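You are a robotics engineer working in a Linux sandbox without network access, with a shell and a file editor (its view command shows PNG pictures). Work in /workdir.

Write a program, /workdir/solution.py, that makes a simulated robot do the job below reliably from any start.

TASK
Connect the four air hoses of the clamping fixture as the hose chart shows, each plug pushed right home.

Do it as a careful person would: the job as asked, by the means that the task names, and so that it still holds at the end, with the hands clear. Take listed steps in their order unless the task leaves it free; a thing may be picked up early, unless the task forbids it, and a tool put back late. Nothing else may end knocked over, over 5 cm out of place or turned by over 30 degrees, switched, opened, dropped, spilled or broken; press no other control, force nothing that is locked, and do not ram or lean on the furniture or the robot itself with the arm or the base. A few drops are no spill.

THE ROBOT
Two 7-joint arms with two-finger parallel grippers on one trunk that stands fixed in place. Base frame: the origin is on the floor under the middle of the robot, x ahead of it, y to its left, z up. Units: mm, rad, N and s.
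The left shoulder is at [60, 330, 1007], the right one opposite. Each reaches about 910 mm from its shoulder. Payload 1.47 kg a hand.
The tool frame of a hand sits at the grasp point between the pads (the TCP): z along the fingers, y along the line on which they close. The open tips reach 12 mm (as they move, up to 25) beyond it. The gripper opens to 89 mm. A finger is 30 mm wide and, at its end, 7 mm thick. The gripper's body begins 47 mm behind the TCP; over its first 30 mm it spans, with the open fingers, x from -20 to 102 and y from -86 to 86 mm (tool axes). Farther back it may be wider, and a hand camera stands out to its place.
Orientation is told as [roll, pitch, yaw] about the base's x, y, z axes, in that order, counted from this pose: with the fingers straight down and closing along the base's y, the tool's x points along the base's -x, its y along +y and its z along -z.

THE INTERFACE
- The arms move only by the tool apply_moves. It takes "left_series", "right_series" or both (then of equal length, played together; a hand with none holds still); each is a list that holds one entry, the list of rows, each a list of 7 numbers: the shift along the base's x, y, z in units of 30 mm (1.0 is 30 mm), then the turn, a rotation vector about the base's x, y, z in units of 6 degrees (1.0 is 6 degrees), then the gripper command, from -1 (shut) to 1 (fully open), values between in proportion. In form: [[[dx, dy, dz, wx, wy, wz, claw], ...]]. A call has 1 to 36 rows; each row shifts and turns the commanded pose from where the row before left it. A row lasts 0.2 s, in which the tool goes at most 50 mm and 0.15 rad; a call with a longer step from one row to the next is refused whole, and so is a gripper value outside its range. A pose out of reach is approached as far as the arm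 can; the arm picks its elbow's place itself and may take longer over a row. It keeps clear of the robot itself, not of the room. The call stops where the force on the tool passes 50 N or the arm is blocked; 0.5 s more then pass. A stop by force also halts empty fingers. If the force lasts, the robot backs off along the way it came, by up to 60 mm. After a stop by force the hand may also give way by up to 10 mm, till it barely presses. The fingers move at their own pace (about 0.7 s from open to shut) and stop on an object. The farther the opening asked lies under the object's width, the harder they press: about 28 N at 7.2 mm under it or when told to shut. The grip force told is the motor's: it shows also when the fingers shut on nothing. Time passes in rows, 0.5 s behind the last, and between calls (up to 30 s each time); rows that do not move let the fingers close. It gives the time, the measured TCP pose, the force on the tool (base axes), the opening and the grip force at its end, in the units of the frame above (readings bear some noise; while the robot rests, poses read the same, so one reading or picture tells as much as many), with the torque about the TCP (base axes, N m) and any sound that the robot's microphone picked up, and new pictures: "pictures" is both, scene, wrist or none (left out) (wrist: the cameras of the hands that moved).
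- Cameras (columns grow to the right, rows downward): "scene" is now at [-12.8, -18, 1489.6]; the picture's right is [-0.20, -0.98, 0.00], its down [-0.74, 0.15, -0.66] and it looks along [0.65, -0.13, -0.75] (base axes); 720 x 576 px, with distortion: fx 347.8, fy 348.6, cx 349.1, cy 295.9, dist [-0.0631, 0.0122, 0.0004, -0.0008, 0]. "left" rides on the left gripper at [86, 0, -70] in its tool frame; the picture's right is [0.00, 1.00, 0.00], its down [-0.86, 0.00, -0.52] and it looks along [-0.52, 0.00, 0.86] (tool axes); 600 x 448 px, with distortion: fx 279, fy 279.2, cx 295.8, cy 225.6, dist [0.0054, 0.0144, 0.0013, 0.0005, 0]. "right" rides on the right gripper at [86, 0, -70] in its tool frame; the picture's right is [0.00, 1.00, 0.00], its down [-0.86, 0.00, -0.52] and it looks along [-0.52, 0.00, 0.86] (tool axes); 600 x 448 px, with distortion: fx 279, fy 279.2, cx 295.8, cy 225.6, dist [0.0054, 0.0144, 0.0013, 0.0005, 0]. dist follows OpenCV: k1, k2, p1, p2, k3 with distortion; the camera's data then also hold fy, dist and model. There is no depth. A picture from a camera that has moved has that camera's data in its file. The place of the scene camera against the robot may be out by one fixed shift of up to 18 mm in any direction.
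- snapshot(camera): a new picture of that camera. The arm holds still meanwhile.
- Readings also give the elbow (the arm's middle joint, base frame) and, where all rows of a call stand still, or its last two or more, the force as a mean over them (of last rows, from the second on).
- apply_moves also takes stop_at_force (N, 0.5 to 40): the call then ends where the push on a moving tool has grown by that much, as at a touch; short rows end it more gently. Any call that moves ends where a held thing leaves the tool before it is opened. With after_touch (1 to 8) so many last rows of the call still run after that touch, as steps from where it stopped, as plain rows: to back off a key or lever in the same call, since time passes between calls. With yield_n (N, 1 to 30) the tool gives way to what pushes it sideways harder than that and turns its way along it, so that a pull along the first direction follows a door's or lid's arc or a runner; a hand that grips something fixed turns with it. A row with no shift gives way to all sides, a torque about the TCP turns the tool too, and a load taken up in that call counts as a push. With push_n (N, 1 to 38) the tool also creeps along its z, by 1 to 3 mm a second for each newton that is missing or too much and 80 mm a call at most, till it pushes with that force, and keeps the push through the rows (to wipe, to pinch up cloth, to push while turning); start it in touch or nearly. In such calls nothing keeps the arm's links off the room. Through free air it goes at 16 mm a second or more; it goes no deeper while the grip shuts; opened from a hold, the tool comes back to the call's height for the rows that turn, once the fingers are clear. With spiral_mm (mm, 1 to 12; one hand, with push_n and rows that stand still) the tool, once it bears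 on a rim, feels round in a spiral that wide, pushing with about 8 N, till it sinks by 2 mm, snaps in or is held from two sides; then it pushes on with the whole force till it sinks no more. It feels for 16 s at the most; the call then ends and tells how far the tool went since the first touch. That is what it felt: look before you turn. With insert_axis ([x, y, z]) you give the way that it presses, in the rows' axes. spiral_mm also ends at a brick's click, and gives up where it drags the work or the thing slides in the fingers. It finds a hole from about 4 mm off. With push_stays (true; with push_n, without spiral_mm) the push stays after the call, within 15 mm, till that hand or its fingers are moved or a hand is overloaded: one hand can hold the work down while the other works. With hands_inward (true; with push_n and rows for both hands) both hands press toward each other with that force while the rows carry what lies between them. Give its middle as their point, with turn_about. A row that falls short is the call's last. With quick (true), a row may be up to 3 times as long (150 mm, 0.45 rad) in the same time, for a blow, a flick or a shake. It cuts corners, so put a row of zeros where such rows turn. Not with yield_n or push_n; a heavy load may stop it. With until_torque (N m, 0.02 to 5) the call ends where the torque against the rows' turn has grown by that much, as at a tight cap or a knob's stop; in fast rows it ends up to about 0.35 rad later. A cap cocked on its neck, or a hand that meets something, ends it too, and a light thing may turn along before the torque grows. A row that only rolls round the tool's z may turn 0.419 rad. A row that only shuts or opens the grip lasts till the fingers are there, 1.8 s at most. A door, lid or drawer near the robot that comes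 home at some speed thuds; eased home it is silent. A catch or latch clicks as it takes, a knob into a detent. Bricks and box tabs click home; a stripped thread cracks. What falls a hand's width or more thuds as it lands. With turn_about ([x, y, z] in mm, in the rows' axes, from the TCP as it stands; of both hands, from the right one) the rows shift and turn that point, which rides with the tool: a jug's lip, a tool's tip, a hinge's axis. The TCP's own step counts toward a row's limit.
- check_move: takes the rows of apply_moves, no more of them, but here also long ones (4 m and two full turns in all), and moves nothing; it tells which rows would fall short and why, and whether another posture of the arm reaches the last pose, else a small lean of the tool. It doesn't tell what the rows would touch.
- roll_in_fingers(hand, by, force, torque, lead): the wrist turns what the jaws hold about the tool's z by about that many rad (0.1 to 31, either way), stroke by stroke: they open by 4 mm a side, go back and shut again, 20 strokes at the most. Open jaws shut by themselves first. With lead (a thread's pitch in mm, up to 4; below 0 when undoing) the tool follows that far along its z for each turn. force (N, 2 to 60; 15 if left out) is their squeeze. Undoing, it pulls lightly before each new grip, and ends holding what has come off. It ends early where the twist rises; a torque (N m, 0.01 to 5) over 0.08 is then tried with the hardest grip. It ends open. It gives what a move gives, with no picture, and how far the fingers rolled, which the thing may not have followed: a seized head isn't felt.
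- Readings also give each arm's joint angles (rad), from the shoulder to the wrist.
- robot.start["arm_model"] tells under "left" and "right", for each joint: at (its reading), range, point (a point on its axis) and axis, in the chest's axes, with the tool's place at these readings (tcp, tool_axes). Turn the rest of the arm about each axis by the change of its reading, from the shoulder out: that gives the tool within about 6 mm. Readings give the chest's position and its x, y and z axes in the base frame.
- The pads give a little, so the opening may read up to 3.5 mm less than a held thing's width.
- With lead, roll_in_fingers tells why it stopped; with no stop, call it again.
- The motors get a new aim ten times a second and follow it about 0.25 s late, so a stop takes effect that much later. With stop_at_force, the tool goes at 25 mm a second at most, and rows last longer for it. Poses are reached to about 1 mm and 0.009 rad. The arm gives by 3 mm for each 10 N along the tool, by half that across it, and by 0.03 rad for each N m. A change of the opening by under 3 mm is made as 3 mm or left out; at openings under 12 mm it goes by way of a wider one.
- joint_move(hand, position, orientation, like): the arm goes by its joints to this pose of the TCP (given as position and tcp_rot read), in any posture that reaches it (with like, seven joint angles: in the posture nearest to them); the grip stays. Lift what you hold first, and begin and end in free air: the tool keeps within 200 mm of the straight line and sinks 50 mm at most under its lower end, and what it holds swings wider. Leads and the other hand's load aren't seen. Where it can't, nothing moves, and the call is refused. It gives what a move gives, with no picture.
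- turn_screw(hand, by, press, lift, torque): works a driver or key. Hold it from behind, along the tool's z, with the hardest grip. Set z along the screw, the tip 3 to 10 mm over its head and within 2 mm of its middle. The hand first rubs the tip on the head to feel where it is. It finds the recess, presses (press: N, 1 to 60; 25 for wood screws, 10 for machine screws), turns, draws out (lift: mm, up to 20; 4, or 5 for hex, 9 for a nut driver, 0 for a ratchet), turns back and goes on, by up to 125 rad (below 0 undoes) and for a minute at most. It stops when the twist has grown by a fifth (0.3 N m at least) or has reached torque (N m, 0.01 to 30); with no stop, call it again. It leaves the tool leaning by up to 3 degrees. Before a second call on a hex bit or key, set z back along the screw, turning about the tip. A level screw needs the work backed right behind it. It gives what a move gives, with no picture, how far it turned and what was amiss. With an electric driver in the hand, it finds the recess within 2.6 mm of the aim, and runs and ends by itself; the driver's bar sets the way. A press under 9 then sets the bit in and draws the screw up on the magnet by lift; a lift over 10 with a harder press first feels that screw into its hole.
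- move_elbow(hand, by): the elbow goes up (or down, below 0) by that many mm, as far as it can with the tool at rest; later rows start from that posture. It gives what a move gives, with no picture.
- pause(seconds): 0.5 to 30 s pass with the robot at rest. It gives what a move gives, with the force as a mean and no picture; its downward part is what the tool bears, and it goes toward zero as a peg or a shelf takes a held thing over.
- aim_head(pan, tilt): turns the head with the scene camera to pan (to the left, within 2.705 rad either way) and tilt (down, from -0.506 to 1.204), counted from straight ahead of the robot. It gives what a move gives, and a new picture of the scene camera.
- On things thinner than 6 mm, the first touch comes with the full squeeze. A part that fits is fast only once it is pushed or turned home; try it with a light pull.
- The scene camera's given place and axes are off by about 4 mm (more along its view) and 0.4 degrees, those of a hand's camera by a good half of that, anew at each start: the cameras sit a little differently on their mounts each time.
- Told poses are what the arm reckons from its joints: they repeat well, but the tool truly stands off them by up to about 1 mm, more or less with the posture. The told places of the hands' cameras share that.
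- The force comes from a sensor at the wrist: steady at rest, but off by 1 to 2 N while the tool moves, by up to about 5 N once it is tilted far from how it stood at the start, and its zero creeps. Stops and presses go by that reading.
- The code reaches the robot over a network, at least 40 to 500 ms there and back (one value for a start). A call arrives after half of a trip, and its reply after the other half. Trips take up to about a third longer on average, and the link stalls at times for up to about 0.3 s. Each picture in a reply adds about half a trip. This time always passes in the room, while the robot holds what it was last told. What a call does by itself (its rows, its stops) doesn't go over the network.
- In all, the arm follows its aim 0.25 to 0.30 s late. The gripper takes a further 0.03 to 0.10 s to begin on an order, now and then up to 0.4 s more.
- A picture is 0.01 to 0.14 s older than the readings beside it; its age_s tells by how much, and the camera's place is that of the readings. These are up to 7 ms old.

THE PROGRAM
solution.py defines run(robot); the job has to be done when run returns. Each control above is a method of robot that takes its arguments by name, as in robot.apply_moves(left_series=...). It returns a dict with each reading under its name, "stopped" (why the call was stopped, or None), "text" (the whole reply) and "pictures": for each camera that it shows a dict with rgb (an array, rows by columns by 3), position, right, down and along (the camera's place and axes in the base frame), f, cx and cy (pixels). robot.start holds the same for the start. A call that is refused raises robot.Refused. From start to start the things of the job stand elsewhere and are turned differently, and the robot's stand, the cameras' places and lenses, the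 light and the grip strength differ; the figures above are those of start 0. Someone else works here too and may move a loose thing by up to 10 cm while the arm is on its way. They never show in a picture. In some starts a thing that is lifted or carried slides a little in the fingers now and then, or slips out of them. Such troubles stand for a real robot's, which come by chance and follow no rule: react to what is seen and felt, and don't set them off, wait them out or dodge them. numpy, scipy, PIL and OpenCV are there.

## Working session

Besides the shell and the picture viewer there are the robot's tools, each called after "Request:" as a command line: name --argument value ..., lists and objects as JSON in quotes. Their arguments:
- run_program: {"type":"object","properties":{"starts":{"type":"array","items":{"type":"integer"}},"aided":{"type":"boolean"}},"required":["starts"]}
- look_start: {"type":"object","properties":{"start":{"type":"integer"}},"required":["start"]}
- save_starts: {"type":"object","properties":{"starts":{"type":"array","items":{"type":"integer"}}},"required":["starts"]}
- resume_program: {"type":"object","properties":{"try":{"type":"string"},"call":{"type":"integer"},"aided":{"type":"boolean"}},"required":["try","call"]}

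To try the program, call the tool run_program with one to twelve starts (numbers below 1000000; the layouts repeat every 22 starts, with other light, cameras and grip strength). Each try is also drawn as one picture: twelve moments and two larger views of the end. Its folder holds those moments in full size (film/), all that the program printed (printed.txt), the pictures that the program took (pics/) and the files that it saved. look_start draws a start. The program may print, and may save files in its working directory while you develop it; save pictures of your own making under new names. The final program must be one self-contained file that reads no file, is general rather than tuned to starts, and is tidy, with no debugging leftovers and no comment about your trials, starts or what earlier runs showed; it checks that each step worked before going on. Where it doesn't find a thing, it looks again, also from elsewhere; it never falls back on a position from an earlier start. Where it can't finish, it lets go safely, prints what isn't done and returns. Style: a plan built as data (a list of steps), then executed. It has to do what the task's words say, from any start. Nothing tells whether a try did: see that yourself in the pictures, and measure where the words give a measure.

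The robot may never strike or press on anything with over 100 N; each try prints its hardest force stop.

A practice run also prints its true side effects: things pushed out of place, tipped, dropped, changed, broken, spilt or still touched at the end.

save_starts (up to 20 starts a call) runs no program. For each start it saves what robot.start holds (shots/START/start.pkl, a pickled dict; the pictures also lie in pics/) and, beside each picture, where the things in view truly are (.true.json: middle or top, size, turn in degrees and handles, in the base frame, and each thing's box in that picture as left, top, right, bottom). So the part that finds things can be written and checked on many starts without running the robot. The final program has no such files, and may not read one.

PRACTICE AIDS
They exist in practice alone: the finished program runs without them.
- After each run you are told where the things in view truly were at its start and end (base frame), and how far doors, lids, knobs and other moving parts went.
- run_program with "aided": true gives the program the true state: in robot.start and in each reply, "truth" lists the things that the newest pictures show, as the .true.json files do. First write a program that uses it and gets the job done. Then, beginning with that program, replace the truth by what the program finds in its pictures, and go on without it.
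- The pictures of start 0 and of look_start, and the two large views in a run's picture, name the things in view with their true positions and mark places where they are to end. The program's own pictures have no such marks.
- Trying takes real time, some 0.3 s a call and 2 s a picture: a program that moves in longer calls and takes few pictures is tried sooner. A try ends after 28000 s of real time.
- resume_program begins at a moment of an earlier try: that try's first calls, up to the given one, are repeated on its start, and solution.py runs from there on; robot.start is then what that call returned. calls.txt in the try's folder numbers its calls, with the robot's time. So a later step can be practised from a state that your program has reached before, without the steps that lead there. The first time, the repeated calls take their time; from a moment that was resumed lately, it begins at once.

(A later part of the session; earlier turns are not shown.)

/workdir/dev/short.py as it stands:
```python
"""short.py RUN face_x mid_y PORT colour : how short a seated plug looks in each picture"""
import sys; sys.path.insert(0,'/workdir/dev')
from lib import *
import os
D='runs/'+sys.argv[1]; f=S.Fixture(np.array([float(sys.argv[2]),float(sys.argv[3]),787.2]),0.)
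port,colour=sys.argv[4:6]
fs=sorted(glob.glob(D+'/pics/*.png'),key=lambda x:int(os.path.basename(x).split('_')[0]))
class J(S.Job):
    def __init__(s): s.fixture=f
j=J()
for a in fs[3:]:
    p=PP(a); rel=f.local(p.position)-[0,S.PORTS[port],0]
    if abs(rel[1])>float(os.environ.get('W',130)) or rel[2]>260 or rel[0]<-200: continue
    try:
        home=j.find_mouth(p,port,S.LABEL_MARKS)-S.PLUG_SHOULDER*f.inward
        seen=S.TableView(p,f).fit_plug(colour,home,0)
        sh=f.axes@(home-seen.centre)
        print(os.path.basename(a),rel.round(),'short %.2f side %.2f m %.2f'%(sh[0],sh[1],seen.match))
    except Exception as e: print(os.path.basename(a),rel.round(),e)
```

Request:
run_program --starts '[210,211,212,213,214,215,216,217,218,219,223,230]'

```text
start 210: the program ran to its end; ended at 1107 s after 485 calls; force stops 0; side effects: none; picture: runs/052_start210/film.png
truly, at the start (base frame, mm): blue air hose middle [641.0, 14.0, 745.0]; blue hose plug middle [639.0, 233.0, 748.0], turned 0.0 degrees; blue hose plug middle [678.0, -197.0, 758.0], turned -174.0 degrees; yellow air hose middle [492.0, -25.0, 747.0]; yellow hose plug middle [462.0, 194.0, 748.0], turned -168.0 degrees; yellow hose plug middle [524.0, -244.0, 748.0], turned 7.0 degrees; blue air hose middle [481.0, -129.0, 747.0]; blue hose plug middle [450.0, 84.0, 748.0], turned 5.0 degrees; blue hose plug middle [484.0, -347.0, 748.0], turned -178.0 degrees; yellow air hose middle [630.0, -259.0, 743.0]; yellow hose plug middle [648.0, -39.0, 748.0], turned -1.0 degrees; yellow hose plug middle [610.0, -478.0, 748.0], turned 175.0 degrees
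truly, at the end (base frame, mm): blue air hose middle [563.0, 37.0, 764.0]; blue hose plug middle [675.0, 95.0, 787.0], turned -91.0 degrees; blue hose plug middle [675.0, -4.0, 787.0], turned 92.0 degrees; yellow air hose middle [574.0, 66.0, 772.0]; yellow hose plug middle [675.0, 192.0, 787.0], turned -90.0 degrees; yellow hose plug middle [675.0, -48.0, 787.0], turned 92.0 degrees; blue air hose middle [564.0, -167.0, 767.0]; blue hose plug middle [675.0, -92.0, 787.0], turned 88.0 degrees; blue hose plug middle [675.0, -235.0, 787.0], turned -90.0 degrees; yellow air hose middle [569.0, -239.0, 764.0]; yellow hose plug middle [675.0, -136.0, 787.0], turned -88.0 degrees; yellow hose plug middle [675.0, -332.0, 787.0], turned -91.0 degrees
find the fixture and read the chart: done
feel the table: done
make room for plug 1: the plug had to be drawn from the fixture first
make room for plug 1: done
make room for plug 2: done
make room for plug 4: done
make room for plug 3: done
blue plug into port 1: the plug had to be laid free first
blue plug into port 1: done
yellow plug into port 4: done
yellow plug into port 2: the fingers came down on something
yellow plug into port 2: the fingers came down on something
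yellow plug into port 2: the plug had to be laid free first
blue plug into port 3: the plug had to be laid free first
blue plug into port 3: done
yellow plug into port 2: done
make room for plug B: done
make room for plug D: done
make room for plug C: done
make room for plug A: done
blue plug into port B: the plug slipped out of the fingers
blue plug into port B: done
blue plug into port C: done
yellow plug into port D: done
yellow plug into port A: done
check the hoses against the chart: done
take the hands clear: done

start 211: the program ran to its end; ended at 897 s after 459 calls; force stops 0; side effects: none; picture: runs/052_start211/film.png
truly, at the start (base frame, mm): blue air hose middle [625.0, 230.0, 743.0]; blue hose plug middle [593.0, 447.0, 748.0], turned 8.0 degrees; blue hose plug middle [656.0, 12.0, 748.0], turned 7.0 degrees; yellow air hose middle [604.0, 144.0, 745.0]; yellow hose plug middle [594.0, 364.0, 748.0], turned 2.0 degrees; yellow hose plug middle [622.0, -75.0, 748.0], turned -160.0 degrees; blue air hose middle [508.0, -41.0, 743.0]; blue hose plug middle [553.0, 174.0, 748.0], turned 168.0 degrees; blue hose plug middle [463.0, -257.0, 748.0], turned -12.0 degrees; yellow air hose middle [606.0, -40.0, 744.0]; yellow hose plug middle [646.0, 176.0, 748.0], turned 176.0 degrees; yellow hose plug middle [579.0, -258.0, 748.0], turned -7.0 degrees
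truly, at the end (base frame, mm): blue air hose middle [584.0, 107.0, 766.0]; blue hose plug middle [675.0, 195.0, 787.0], turned -90.0 degrees; blue hose plug middle [675.0, 96.0, 787.0], turned 92.0 degrees; yellow air hose middle [601.0, 132.0, 781.0]; yellow hose plug middle [675.0, 292.0, 787.0], turned -90.0 degrees; yellow hose plug middle [675.0, 52.0, 787.0], turned -92.0 degrees; blue air hose middle [568.0, -46.0, 767.0]; blue hose plug middle [675.0, 8.0, 787.0], turned -91.0 degrees; blue hose plug middle [675.0, -135.0, 787.0], turned 91.0 degrees; yellow air hose middle [594.0, -89.0, 774.0]; yellow hose plug middle [675.0, -36.0, 787.0], turned 89.0 degrees; yellow hose plug middle [675.0, -232.0, 787.0], turned 90.0 degrees
find the fixture and read the chart: done
feel the table: done
make room for plug 1: the plug had to be drawn from the fixture first
make room for plug 2: done
make room for plug 4: done
make room for plug 1: done
make room for plug 3: done
yellow plug into port 2: done
yellow plug into port 4: the plug had to be laid free first
blue plug into port 1: the plug had to be laid free first
blue plug into port 1: done
blue plug into port 3: the plug had to be laid free first
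blue plug into port 3: done
yellow plug into port 4: done
make room for plug B: done
make room for plug D: done
make room for plug A: done
make room for plug C: done
blue plug into port B: done
blue plug into port C: done
yellow plug into port D: done
yellow plug into port A: done
check the hoses against the chart: done
take the hands clear: done

start 212: the program ran to its end; ended at 971 s after 504 calls; force stops 0; side effects: none; picture: runs/052_start212/film.png
truly, at the start (base frame, mm): blue air hose middle [560.0, 71.0, 744.0]; blue hose plug middle [544.0, 288.0, 748.0], turned -159.0 degrees; blue hose plug middle [555.0, -149.0, 748.0], turned -2.0 degrees; yellow air hose middle [540.0, 201.0, 743.0]; yellow hose plug middle [555.0, 420.0, 748.0], turned -2.0 degrees; yellow hose plug middle [494.0, -14.0, 748.0], turned -20.0 degrees; blue air hose middle [571.0, -114.0, 744.0]; blue hose plug middle [587.0, 105.0, 748.0], turned -4.0 degrees; blue hose plug middle [550.0, -332.0, 748.0], turned 175.0 degrees; yellow air hose middle [606.0, -191.0, 744.0]; yellow hose plug middle [666.0, 21.0, 748.0], turned -18.0 degrees; yellow hose plug middle [556.0, -405.0, 748.0], turned 170.0 degrees
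truly, at the end (base frame, mm): blue air hose middle [577.0, 60.0, 764.0]; blue hose plug middle [675.0, 145.0, 787.0], turned -89.0 degrees; blue hose plug middle [675.0, 46.0, 787.0], turned 93.0 degrees; yellow air hose middle [583.0, 99.0, 771.0]; yellow hose plug middle [675.0, 242.0, 787.0], turned -90.0 degrees; yellow hose plug middle [675.0, 2.0, 787.0], turned 147.0 degrees; blue air hose middle [575.0, -102.0, 765.0]; blue hose plug middle [675.0, -42.0, 787.0], turned -95.0 degrees; blue hose plug middle [675.0, -185.0, 787.0], turned 91.0 degrees; yellow air hose middle [569.0, -189.0, 764.0]; yellow hose plug middle [675.0, -86.0, 787.0], turned -89.0 degrees; yellow hose plug middle [675.0, -282.0, 787.0], turned -90.0 degrees
find the fixture and read the chart: done
feel the table: done
make room for plug 4: the plug had to be drawn from the fixture first
make room for plug 3: done
make room for plug 4: done
make room for plug 1: done
make room for plug 2: done
blue plug into port 3: the plug had to be laid free first
yellow plug into port 4: done
blue plug into port 1: the plug had to be laid free first
blue plug into port 1: done
yellow plug into port 2: done
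blue plug into port 3: the plug had to be laid free first
blue plug into port 3: the plug slipped out of the fingers
blue plug into port 3: the plug had to be laid free first
blue plug into port 3: done
make room for plug D: done
make room for plug C: done
make room for plug A: done
make room for plug B: done
blue plug into port B: the plug had to be laid free first
blue plug into port B: done
blue plug into port C: done
yellow plug into port D: done
yellow plug into port A: done
check the hoses against the chart: done
take the hands clear: done

start 213: the program ran to its end; ended at 880 s after 432 calls; force stops 0; side effects: none; picture: runs/052_start213/film.png
truly, at the start (base frame, mm): blue air hose middle [598.0, 179.0, 743.0]; blue hose plug middle [612.0, 399.0, 748.0], turned 177.0 degrees; blue hose plug middle [584.0, -40.0, 748.0], turned -4.0 degrees; yellow air hose middle [451.0, 78.0, 743.0]; yellow hose plug middle [400.0, 292.0, 748.0], turned 13.0 degrees; yellow hose plug middle [503.0, -136.0, 748.0], turned -166.0 degrees; blue air hose middle [418.0, -153.0, 743.0]; blue hose plug middle [400.0, 66.0, 748.0], turned -175.0 degrees; blue hose plug middle [436.0, -372.0, 748.0], turned 5.0 degrees; yellow air hose middle [458.0, -71.0, 743.0]; yellow hose plug middle [407.0, 143.0, 748.0], turned 13.0 degrees; yellow hose plug middle [508.0, -285.0, 748.0], turned -166.0 degrees
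truly, at the end (base frame, mm): blue air hose middle [512.0, 88.0, 765.0]; blue hose plug middle [625.0, 145.0, 787.0], turned -90.0 degrees; blue hose plug middle [625.0, 46.0, 787.0], turned -91.0 degrees; yellow air hose middle [526.0, 116.0, 764.0]; yellow hose plug middle [625.0, 242.0, 787.0], turned -89.0 degrees; yellow hose plug middle [625.0, 2.0, 787.0], turned 92.0 degrees; blue air hose middle [515.0, -120.0, 764.0]; blue hose plug middle [625.0, -42.0, 787.0], turned -89.0 degrees; blue hose plug middle [625.0, -185.0, 787.0], turned -90.0 degrees; yellow air hose middle [518.0, -186.0, 767.0]; yellow hose plug middle [625.0, -86.0, 787.0], turned -90.0 degrees; yellow hose plug middle [625.0, -282.0, 787.0], turned -90.0 degrees
find the fixture and read the chart: done
feel the table: done
make room for plug 1: the plug had to be drawn from the fixture first
make room for plug 1: done
make room for plug 2: done
make room for plug 4: done
make room for plug 3: done
blue plug into port 1: done
yellow plug into port 2: done
blue plug into port 3: done
yellow plug into port 4: the plug had to be laid free first
yellow plug into port 4: the plug had to be laid free first
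yellow plug into port 4: the plug had to be laid free first
yellow plug into port 4: done
make room for plug B: done
make room for plug D: done
make room for plug C: done
make room for plug A: done
blue plug into port B: done
blue plug into port C: done
yellow plug into port D: done
yellow plug into port A: done
check the hoses against the chart: done
take the hands clear: done

start 214: the program ran to its end; ended at 901 s after 443 calls; force stops 0; side effects: none; picture: runs/052_start214/film.png
truly, at the start (base frame, mm): blue air hose middle [566.0, 74.0, 743.0]; blue hose plug middle [556.0, 294.0, 748.0], turned -177.0 degrees; blue hose plug middle [578.0, -145.0, 748.0], turned 3.0 degrees; yellow air hose middle [426.0, 116.0, 743.0]; yellow hose plug middle [449.0, 334.0, 748.0], turned -6.0 degrees; yellow hose plug middle [402.0, -103.0, 748.0], turned 174.0 degrees; blue air hose middle [516.0, -96.0, 743.0]; blue hose plug middle [529.0, 124.0, 748.0], turned 177.0 degrees; blue hose plug middle [504.0, -315.0, 748.0], turned -3.0 degrees; yellow air hose middle [605.0, -190.0, 743.0]; yellow hose plug middle [606.0, 30.0, 748.0], turned 0.0 degrees; yellow hose plug middle [604.0, -410.0, 748.0], turned -180.0 degrees
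truly, at the end (base frame, mm): blue air hose middle [533.0, 44.0, 772.0]; blue hose plug middle [625.0, 145.0, 787.0], turned -90.0 degrees; blue hose plug middle [625.0, 46.0, 787.0], turned 95.0 degrees; yellow air hose middle [525.0, 115.0, 771.0]; yellow hose plug middle [625.0, 242.0, 787.0], turned -90.0 degrees; yellow hose plug middle [625.0, 2.0, 787.0], turned 91.0 degrees; blue air hose middle [527.0, -82.0, 769.0]; blue hose plug middle [625.0, -42.0, 787.0], turned -90.0 degrees; blue hose plug middle [625.0, -185.0, 787.0], turned -90.0 degrees; yellow air hose middle [544.0, -141.0, 771.0]; yellow hose plug middle [625.0, -86.0, 787.0], turned 89.0 degrees; yellow hose plug middle [625.0, -282.0, 787.0], turned 89.0 degrees
find the fixture and read the chart: done
feel the table: done
make room for plug 4: the plug had to be drawn from the fixture first
make room for plug 1: done
make room for plug 4: done
make room for plug 3: done
make room for plug 2: done
blue plug into port 1: the plug had to be laid free first
blue plug into port 1: done
yellow plug into port 4: the plug had to be laid free first
yellow plug into port 4: the plug had to be laid free first
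yellow plug into port 4: done
blue plug into port 3: done
yellow plug into port 2: done
make room for plug D: done
make room for plug B: done
make room for plug C: done
make room for plug A: done
blue plug into port B: done
blue plug into port C: done
yellow plug into port D: done
yellow plug into port A: done
check the hoses against the chart: done
take the hands clear: done

start 215: the program ran to its end; ended at 1698 s after 730 calls; force stops 0; side effects: none; picture: runs/052_start215/film.png
truly, at the start (base frame, mm): blue air hose middle [609.0, 93.0, 743.0]; blue hose plug middle [609.0, 313.0, 748.0], turned -180.0 degrees; blue hose plug middle [610.0, -127.0, 748.0], turned 0.0 degrees; yellow air hose middle [494.0, -12.0, 743.0]; yellow hose plug middle [478.0, 207.0, 748.0], turned 4.0 degrees; yellow hose plug middle [509.0, -232.0, 748.0], turned -175.0 degrees; blue air hose middle [526.0, -318.0, 743.0]; blue hose plug middle [551.0, -99.0, 748.0], turned 174.0 degrees; blue hose plug middle [502.0, -537.0, 748.0], turned -6.0 degrees; yellow air hose middle [647.0, -283.0, 743.0]; yellow hose plug middle [639.0, -63.0, 748.0], turned 2.0 degrees; yellow hose plug middle [655.0, -503.0, 748.0], turned -177.0 degrees
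truly, at the end (base frame, mm): blue air hose middle [563.0, 37.0, 763.0]; blue hose plug middle [675.0, 95.0, 787.0], turned -90.0 degrees; blue hose plug middle [675.0, -4.0, 787.0], turned -92.0 degrees; yellow air hose middle [602.0, 31.0, 781.0]; yellow hose plug middle [675.0, 192.0, 787.0], turned 91.0 degrees; yellow hose plug middle [675.0, -48.0, 787.0], turned 88.0 degrees; blue air hose middle [564.0, -158.0, 770.0]; blue hose plug middle [675.0, -92.0, 787.0], turned -81.0 degrees; blue hose plug middle [675.0, -235.0, 787.0], turned -90.0 degrees; yellow air hose middle [592.0, -194.0, 769.0]; yellow hose plug middle [675.0, -135.0, 787.0], turned 89.0 degrees
find the fixture and read the chart: done
feel the table: done
make room for plug 1: done
make room for plug 4: the plug had to be drawn from the fixture first
make room for plug 4: done
make room for plug 3: done
make room for plug 2: done
yellow plug into port 4: the plug had to be laid free first
blue plug into port 1: the plug had to be laid free first
blue plug into port 1: done
yellow plug into port 2: the plug slipped out of the fingers
blue plug into port 3: the plug had to be laid free first
blue plug into port 3: done
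yellow plug into port 4: the fingers came down on something
yellow plug into port 4: the plug had to be laid free first
yellow plug into port 2: the plug had to be laid free first
yellow plug into port 2: the plug had to be laid free first
yellow plug into port 4: done
yellow plug into port 2: the plug had to be laid free first
yellow plug into port 2: done
make room for plug B: done
make room for plug D: done
make room for plug C: done
make room for plug A: done
blue plug into port B: the plug slipped out of the fingers
blue plug into port B: done
blue plug into port C: the fingers did not close on the plug
blue plug into port C: the fingers did not close on the plug
blue plug into port C: the hose had to be drawn back onto the table first
yellow plug into port D: done
yellow plug into port A: the fingers came down on something
yellow plug into port A: the plug had to be laid free first
yellow plug into port A: the plug had to be laid free first
blue plug into port C: done
yellow plug into port A: done
check the hoses against the chart: done
take the hands clear: done

start 216: the program ran to its end; ended at 976 s after 467 calls; force stops 0; side effects: none; picture: runs/052_start216/film.png
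truly, at the start (base frame, mm): blue air hose middle [610.0, 112.0, 744.0]; blue hose plug middle [599.0, 331.0, 748.0], turned 5.0 degrees; blue hose plug middle [579.0, -104.0, 748.0], turned 161.0 degrees; yellow air hose middle [522.0, 59.0, 743.0]; yellow hose plug middle [498.0, 278.0, 748.0], turned 6.0 degrees; yellow hose plug middle [546.0, -160.0, 748.0], turned -173.0 degrees; blue air hose middle [469.0, -98.0, 743.0]; blue hose plug middle [472.0, 122.0, 748.0], turned 179.0 degrees; blue hose plug middle [466.0, -318.0, 748.0], turned -1.0 degrees; yellow air hose middle [634.0, -179.0, 743.0]; yellow hose plug middle [639.0, 41.0, 748.0], turned -2.0 degrees; yellow hose plug middle [623.0, -398.0, 748.0], turned 179.0 degrees
truly, at the end (base frame, mm): blue air hose middle [564.0, 91.0, 762.0]; blue hose plug middle [675.0, 145.0, 787.0], turned -89.0 degrees; blue hose plug middle [675.0, 46.0, 787.0], turned -96.0 degrees; yellow air hose middle [602.0, 81.0, 781.0]; yellow hose plug middle [675.0, 242.0, 787.0], turned -89.0 degrees; yellow hose plug middle [675.0, 2.0, 787.0], turned -91.0 degrees; blue air hose middle [567.0, -114.0, 763.0]; blue hose plug middle [675.0, -42.0, 787.0], turned -89.0 degrees; blue hose plug middle [675.0, -185.0, 787.0], turned -91.0 degrees; yellow air hose middle [590.0, -140.0, 775.0]; yellow hose plug middle [675.0, -85.0, 787.0], turned -91.0 degrees; yellow hose plug middle [675.0, -282.0, 787.0], turned -91.0 degrees
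find the fixture and read the chart: done
feel the table: done
make room for plug 4: the plug had to be drawn from the fixture first
make room for plug 1: done
make room for plug 4: done
make room for plug 2: done
make room for plug 3: done
blue plug into port 1: the plug slipped out of the fingers
blue plug into port 1: done
yellow plug into port 4: the fingers came down on something
yellow plug into port 4: the plug had to be laid free first
yellow plug into port 2: done
yellow plug into port 4: the plug had to be laid free first
blue plug into port 3: the plug had to be laid free first
blue plug into port 3: done
yellow plug into port 4: done
make room for plug D: done
make room for plug B: done
make room for plug C: done
make room for plug A: done
blue plug into port B: done
blue plug into port C: done
yellow plug into port D: done
yellow plug into port A: done
check the hoses against the chart: done
take the hands clear: done

start 217: the program ran to its end; ended at 1034 s after 464 calls; force stops 0; side effects: none; picture: runs/052_start217/film.png
truly, at the start (base frame, mm): blue air hose middle [605.0, 252.0, 744.0]; blue hose plug middle [569.0, 469.0, 748.0], turned 11.0 degrees; blue hose plug middle [623.0, 33.0, 748.0], turned -177.0 degrees; yellow air hose middle [568.0, 127.0, 744.0]; yellow hose plug middle [584.0, 347.0, 748.0], turned -5.0 degrees; yellow hose plug middle [532.0, -90.0, 748.0], turned 165.0 degrees; blue air hose middle [578.0, -234.0, 744.0]; blue hose plug middle [598.0, -15.0, 748.0], turned 171.0 degrees; blue hose plug middle [575.0, -454.0, 748.0], turned 0.0 degrees; yellow air hose middle [640.0, -19.0, 743.0]; yellow hose plug middle [656.0, 200.0, 748.0], turned -4.0 degrees; yellow hose plug middle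 [621.0, -238.0, 748.0], turned 177.0 degrees
truly, at the end (base frame, mm): blue air hose middle [594.0, 102.0, 770.0]; blue hose plug middle [675.0, 195.0, 787.0], turned -89.0 degrees; blue hose plug middle [675.0, 96.0, 787.0], turned -91.0 degrees; yellow air hose middle [602.0, 130.0, 776.0]; yellow hose plug middle [675.0, 292.0, 787.0], turned -90.0 degrees; yellow hose plug middle [675.0, 52.0, 787.0], turned -92.0 degrees; blue air hose middle [565.0, -72.0, 763.0]; blue hose plug middle [675.0, 8.0, 787.0], turned -86.0 degrees; blue hose plug middle [675.0, -135.0, 787.0], turned -90.0 degrees; yellow air hose middle [592.0, -94.0, 767.0]; yellow hose plug middle [675.0, -35.0, 787.0], turned -92.0 degrees; yellow hose plug middle [675.0, -232.0, 787.0], turned 90.0 degrees
find the fixture and read the chart: done
feel the table: done
make room for plug 4: the plug had to be drawn from the fixture first
make room for plug 3: done
make room for plug 1: done
make room for plug 4: done
make room for plug 2: done
blue plug into port 3: the plug had to be laid free first
blue plug into port 1: done
yellow plug into port 4: the plug had to be laid free first
yellow plug into port 2: done
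blue plug into port 3: done
yellow plug into port 4: the plug had to be laid free first
yellow plug into port 4: the plug had to be laid free first
yellow plug into port 4: done
make room for plug D: done
make room for plug C: done
make room for plug B: done
make room for plug A: done
blue plug into port B: the plug had to be laid free first
blue plug into port B: done
blue plug into port C: done
yellow plug into port D: done
yellow plug into port A: done
check the hoses against the chart: done
take the hands clear: done

start 218: the program ran to its end; ended at 1262 s after 520 calls; force stops 0; side effects: none; picture: runs/052_start218/film.png
truly, at the start (base frame, mm): blue air hose middle [650.0, 169.0, 743.0]; blue hose plug middle [647.0, 389.0, 748.0], turned -179.0 degrees; blue hose plug middle [654.0, -51.0, 748.0], turned 1.0 degrees; yellow air hose middle [497.0, 228.0, 743.0]; yellow hose plug middle [463.0, 445.0, 748.0], turned 8.0 degrees; yellow hose plug middle [530.0, 10.0, 748.0], turned -171.0 degrees; blue air hose middle [497.0, -123.0, 743.0]; blue hose plug middle [472.0, 96.0, 748.0], turned -173.0 degrees; blue hose plug middle [522.0, -341.0, 748.0], turned 6.0 degrees; yellow air hose middle [515.0, -36.0, 743.0]; yellow hose plug middle [469.0, 179.0, 748.0], turned 12.0 degrees; yellow hose plug middle [561.0, -251.0, 748.0], turned -167.0 degrees
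truly, at the end (base frame, mm): blue air hose middle [562.0, 189.0, 765.0]; blue hose plug middle [675.0, 245.0, 787.0], turned -90.0 degrees; blue hose plug middle [675.0, 146.0, 787.0], turned -92.0 degrees; yellow air hose middle [604.0, 181.0, 779.0]; yellow hose plug middle [675.0, 342.0, 787.0], turned 90.0 degrees; yellow hose plug middle [675.0, 102.0, 787.0], turned -95.0 degrees; blue air hose middle [565.0, -21.0, 764.0]; blue hose plug middle [675.0, 58.0, 787.0], turned -87.0 degrees; blue hose plug middle [675.0, -85.0, 787.0], turned -90.0 degrees; yellow air hose middle [589.0, -45.0, 768.0]; yellow hose plug middle [675.0, 15.0, 787.0], turned 88.0 degrees; yellow hose plug middle [675.0, -182.0, 787.0], turned -90.0 degrees
find the fixture and read the chart: done
feel the table: done
make room for plug 1: the plug had to be drawn from the fixture first
make room for plug 1: done
make room for plug 2: done
make room for plug 4: done
make room for plug 3: done
blue plug into port 1: done
yellow plug into port 2: the plug had to be laid free first
yellow plug into port 2: done
blue plug into port 3: done
yellow plug into port 4: the plug had to be laid free first
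yellow plug into port 4: the plug slipped out of the fingers
yellow plug into port 4: done
make room for plug B: done
make room for plug D: done
make room for plug A: the hose had to be drawn back onto the table first
make room for plug C: done
make room for plug A: done
blue plug into port B: done
blue plug into port C: the plug did not stay in port C
blue plug into port C: done
yellow plug into port D: done
yellow plug into port A: the plug had to be laid free first
yellow plug into port A: done
check the hoses against the chart: done
take the hands clear: done

start 219: the program ran to its end; ended at 961 s after 468 calls; force stops 0; side effects: none; picture: runs/052_start219/film.png
truly, at the start (base frame, mm): blue air hose middle [457.0, 64.0, 745.0]; blue hose plug middle [453.0, 283.0, 748.0], turned -172.0 degrees; blue hose plug middle [462.0, -154.0, 748.0], turned 4.0 degrees; yellow air hose middle [531.0, 160.0, 743.0]; yellow hose plug middle [489.0, 376.0, 748.0], turned 11.0 degrees; yellow hose plug middle [573.0, -56.0, 748.0], turned -169.0 degrees; blue air hose middle [444.0, -88.0, 745.0]; blue hose plug middle [447.0, 132.0, 748.0], turned -179.0 degrees; blue hose plug middle [451.0, -308.0, 748.0], turned 5.0 degrees; yellow air hose middle [488.0, -87.0, 743.0]; yellow hose plug middle [493.0, 132.0, 748.0], turned -2.0 degrees; yellow hose plug middle [483.0, -307.0, 748.0], turned 179.0 degrees
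truly, at the end (base frame, mm): blue air hose middle [539.0, 104.0, 769.0]; blue hose plug middle [625.0, 195.0, 787.0], turned -90.0 degrees; blue hose plug middle [625.0, 96.0, 787.0], turned -90.0 degrees; yellow air hose middle [551.0, 131.0, 776.0]; yellow hose plug middle [625.0, 292.0, 787.0], turned -94.0 degrees; yellow hose plug middle [625.0, 52.0, 787.0], turned -93.0 degrees; blue air hose middle [515.0, -72.0, 763.0]; blue hose plug middle [625.0, 8.0, 787.0], turned 86.0 degrees; blue hose plug middle [625.0, -135.0, 787.0], turned 91.0 degrees; yellow air hose middle [546.0, -93.0, 764.0]; yellow hose plug middle [625.0, -36.0, 787.0], turned -92.0 degrees; yellow hose plug middle [625.0, -232.0, 787.0], turned 90.0 degrees
find the fixture and read the chart: done
feel the table: done
make room for plug 2: the plug had to be drawn from the fixture first
make room for plug 2: done
make room for plug 4: done
make room for plug 1: done
make room for plug 3: done
yellow plug into port 2: done
yellow plug into port 4: the fingers came down on something
yellow plug into port 4: the plug had to be laid free first
yellow plug into port 4: the plug had to be laid free first
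blue plug into port 1: the plug had to be laid free first
blue plug into port 1: the plug had to be laid free first
blue plug into port 1: done
blue plug into port 3: the plug had to be laid free first
blue plug into port 3: done
yellow plug into port 4: done
make room for plug D: done
make room for plug A: done
make room for plug C: done
make room for plug B: done
blue plug into port B: done
blue plug into port C: done
yellow plug into port D: done
yellow plug into port A: done
check the hoses against the chart: done
take the hands clear: done

start 223: the program ran to its end; ended at 842 s after 394 calls; force stops 0; side effects: none; picture: runs/052_start223/film.png
truly, at the start (base frame, mm): blue air hose middle [544.0, 81.0, 746.0]; blue hose plug middle [566.0, 293.0, 748.0], turned -166.0 degrees; blue hose plug middle [568.0, -120.0, 748.0], turned 23.0 degrees; yellow air hose middle [579.0, 193.0, 745.0]; yellow hose plug middle [597.0, 412.0, 748.0], turned 172.0 degrees; yellow hose plug middle [584.0, -26.0, 748.0], turned 6.0 degrees; blue air hose middle [518.0, -29.0, 745.0]; blue hose plug middle [486.0, 186.0, 748.0], turned 15.0 degrees; blue hose plug middle [519.0, -248.0, 748.0], turned 179.0 degrees; yellow air hose middle [614.0, -56.0, 743.0]; yellow hose plug middle [645.0, 162.0, 748.0], turned -8.0 degrees; yellow hose plug middle [584.0, -274.0, 748.0], turned 173.0 degrees
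truly, at the end (base frame, mm): blue air hose middle [591.0, 94.0, 768.0]; blue hose plug middle [675.0, 195.0, 787.0], turned -90.0 degrees; blue hose plug middle [675.0, 96.0, 787.0], turned 92.0 degrees; yellow air hose middle [590.0, 144.0, 769.0]; yellow hose plug middle [675.0, 292.0, 787.0], turned -90.0 degrees; yellow hose plug middle [675.0, 52.0, 787.0], turned 94.0 degrees; blue air hose middle [571.0, -71.0, 763.0]; blue hose plug middle [675.0, 8.0, 787.0], turned 93.0 degrees; blue hose plug middle [675.0, -135.0, 787.0], turned -90.0 degrees; yellow air hose middle [610.0, -84.0, 769.0]; yellow hose plug middle [675.0, -36.0, 787.0], turned -92.0 degrees; yellow hose plug middle [675.0, -232.0, 787.0], turned 89.0 degrees
find the fixture and read the chart: done
feel the table: done
make room for plug 4: the plug had to be drawn from the fixture first
make room for plug 1: done
make room for plug 2: done
make room for plug 4: done
make room for plug 3: done
blue plug into port 1: done
yellow plug into port 2: done
yellow plug into port 4: done
blue plug into port 3: done
make room for plug D: done
make room for plug A: done
make room for plug B: done
make room for plug C: done
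blue plug into port B: the plug had to be laid free first
blue plug into port B: done
blue plug into port C: done
yellow plug into port D: done
yellow plug into port A: done
check the hoses against the chart: done
take the hands clear: done

start 230: the program ran to its end; ended at 1100 s after 528 calls; force stops 0; side effects: none; picture: runs/052_start230/film.png
truly, at the start (base frame, mm): blue air hose middle [488.0, -79.0, 743.0]; blue hose plug middle [421.0, 131.0, 748.0], turned -162.0 degrees; blue hose plug middle [555.0, -288.0, 748.0], turned 18.0 degrees; yellow air hose middle [559.0, -37.0, 744.0]; yellow hose plug middle [511.0, 178.0, 748.0], turned 11.0 degrees; yellow hose plug middle [613.0, -250.0, 748.0], turned -157.0 degrees; blue air hose middle [467.0, -190.0, 743.0]; blue hose plug middle [439.0, 28.0, 748.0], turned -172.0 degrees; blue hose plug middle [496.0, -408.0, 748.0], turned 7.0 degrees; yellow air hose middle [597.0, -230.0, 743.0]; yellow hose plug middle [588.0, -11.0, 748.0], turned 2.0 degrees; yellow hose plug middle [605.0, -450.0, 748.0], turned -178.0 degrees
truly, at the end (base frame, mm): blue air hose middle [514.0, -17.0, 764.0]; blue hose plug middle [625.0, 45.0, 787.0], turned -89.0 degrees; blue hose plug middle [625.0, -54.0, 787.0], turned 93.0 degrees; yellow air hose middle [534.0, -1.0, 776.0]; yellow hose plug middle [625.0, 142.0, 787.0], turned 87.0 degrees; yellow hose plug middle [625.0, -98.0, 787.0], turned -89.0 degrees; blue air hose middle [519.0, -190.0, 772.0]; blue hose plug middle [625.0, -142.0, 787.0], turned -89.0 degrees; blue hose plug middle [625.0, -285.0, 787.0], turned -90.0 degrees; yellow air hose middle [525.0, -265.0, 770.0]; yellow hose plug middle [625.0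, -186.0, 787.0], turned -90.0 degrees; yellow hose plug middle [625.0, -382.0, 787.0], turned -91.0 degrees
find the fixture and read the chart: done
feel the table: done
make room for plug 2: the plug had to be drawn from the fixture first
make room for plug 4: done
make room for plug 2: done
make room for plug 1: done
make room for plug 3: done
yellow plug into port 4: done
yellow plug into port 2: the plug had to be laid free first
blue plug into port 1: done
yellow plug into port 2: the plug had to be laid free first
yellow plug into port 2: the plug had to be laid free first
blue plug into port 3: the plug had to be laid free first
blue plug into port 3: the plug had to be laid free first
blue plug into port 3: done
yellow plug into port 2: the plug had to be laid free first
yellow plug into port 2: the plug had to be laid free first
yellow plug into port 2: done
make room for plug D: done
make room for plug A: done
make room for plug C: done
make room for plug B: done
blue plug into port B: done
blue plug into port C: done
yellow plug into port D: the plug had to be drawn from the fixture first
yellow plug into port D: done
yellow plug into port A: done
check the hoses against the chart: done
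take the hands clear: done
```

```bash
cd /workdir; md5sum solution.py; python3 dev/short.py 052_start215 683 -70 D yellow | grep -v "m -0.00"; python3 dev/short.py 052_start215 683 -70 A yellow | grep -v "m -0.00"; ls runs/052_start215/film runs/052_start215/pics | tail -8
```

```text
86ff4d6c7af84f27a8ce7d063606b46a  solution.py
143_right.png [-175.  101.  190.] port D is not in view
258_right.png [-190.  120.  191.] port D is not in view
279_right.png [-167.   96.  190.] port D is not in view
383_right.png [-184.   70.  190.] port D is not in view
403_right.png [-109.   66.  190.] port D is not in view
623_right.png [-55.  -1. 165.] short -0.48 side -0.21 m 0.90
697_right.png [-35.  94. 116.] port D is not in view
718_right.png [-55.  95. 165.] short -0.50 side -0.24 m 0.85
748_right.png [-55.  94. 164.] short -0.29 side -0.26 m 0.86
010_left.png [-138.  -33.  191.] port A is not in view
299_right.png [-112.  -99.  191.] short 0.00 side 0.00 m 0.00
449_left.png [-73. 114. 191.] short 0.00 side 0.00 m 0.00
472_left.png [-74. 120. 191.] short 0.00 side 0.00 m 0.00
481_left.png [-35. -98. 116.] port A is not in view
788_left.png [-54.  -2. 166.] short -0.82 side -0.33 m 0.87
763_left.json
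763_left.png
788_left.json
788_left.png
790_left.json
790_left.png
791_right.json
791_right.png
```

View /workdir/runs/052_start215/film.png

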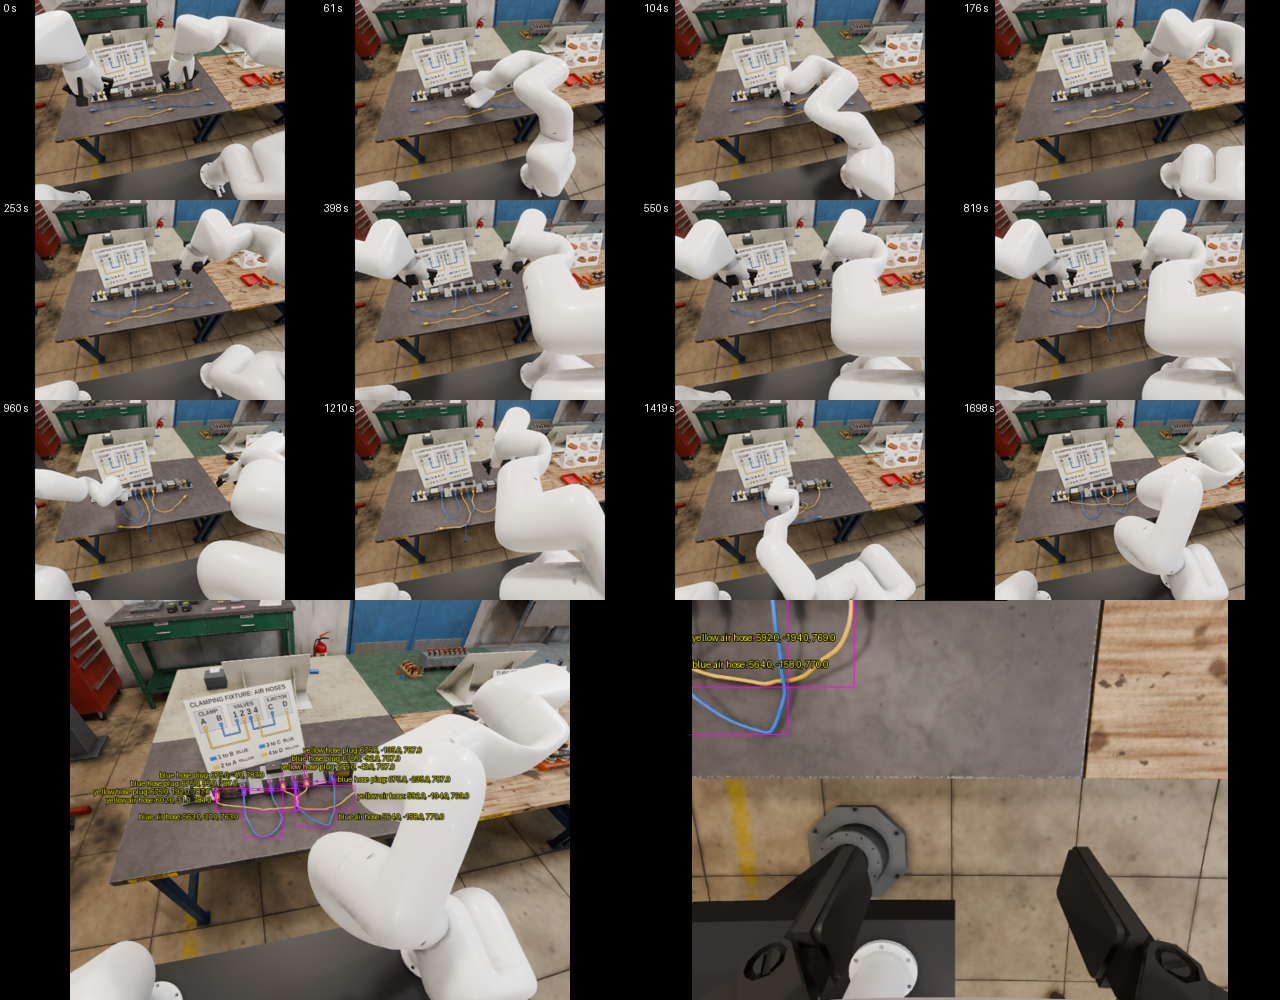

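```bash
cd /workdir; python3 - <<'E'
import cv2,numpy as np
P='runs/052_start215/pics/'
cv2.imwrite('tmp/m.png',np.hstack([cv2.imread(P+n+'.png') for n in ('790_left','791_right','748_right')]))
E
```

```text
(no output)
```

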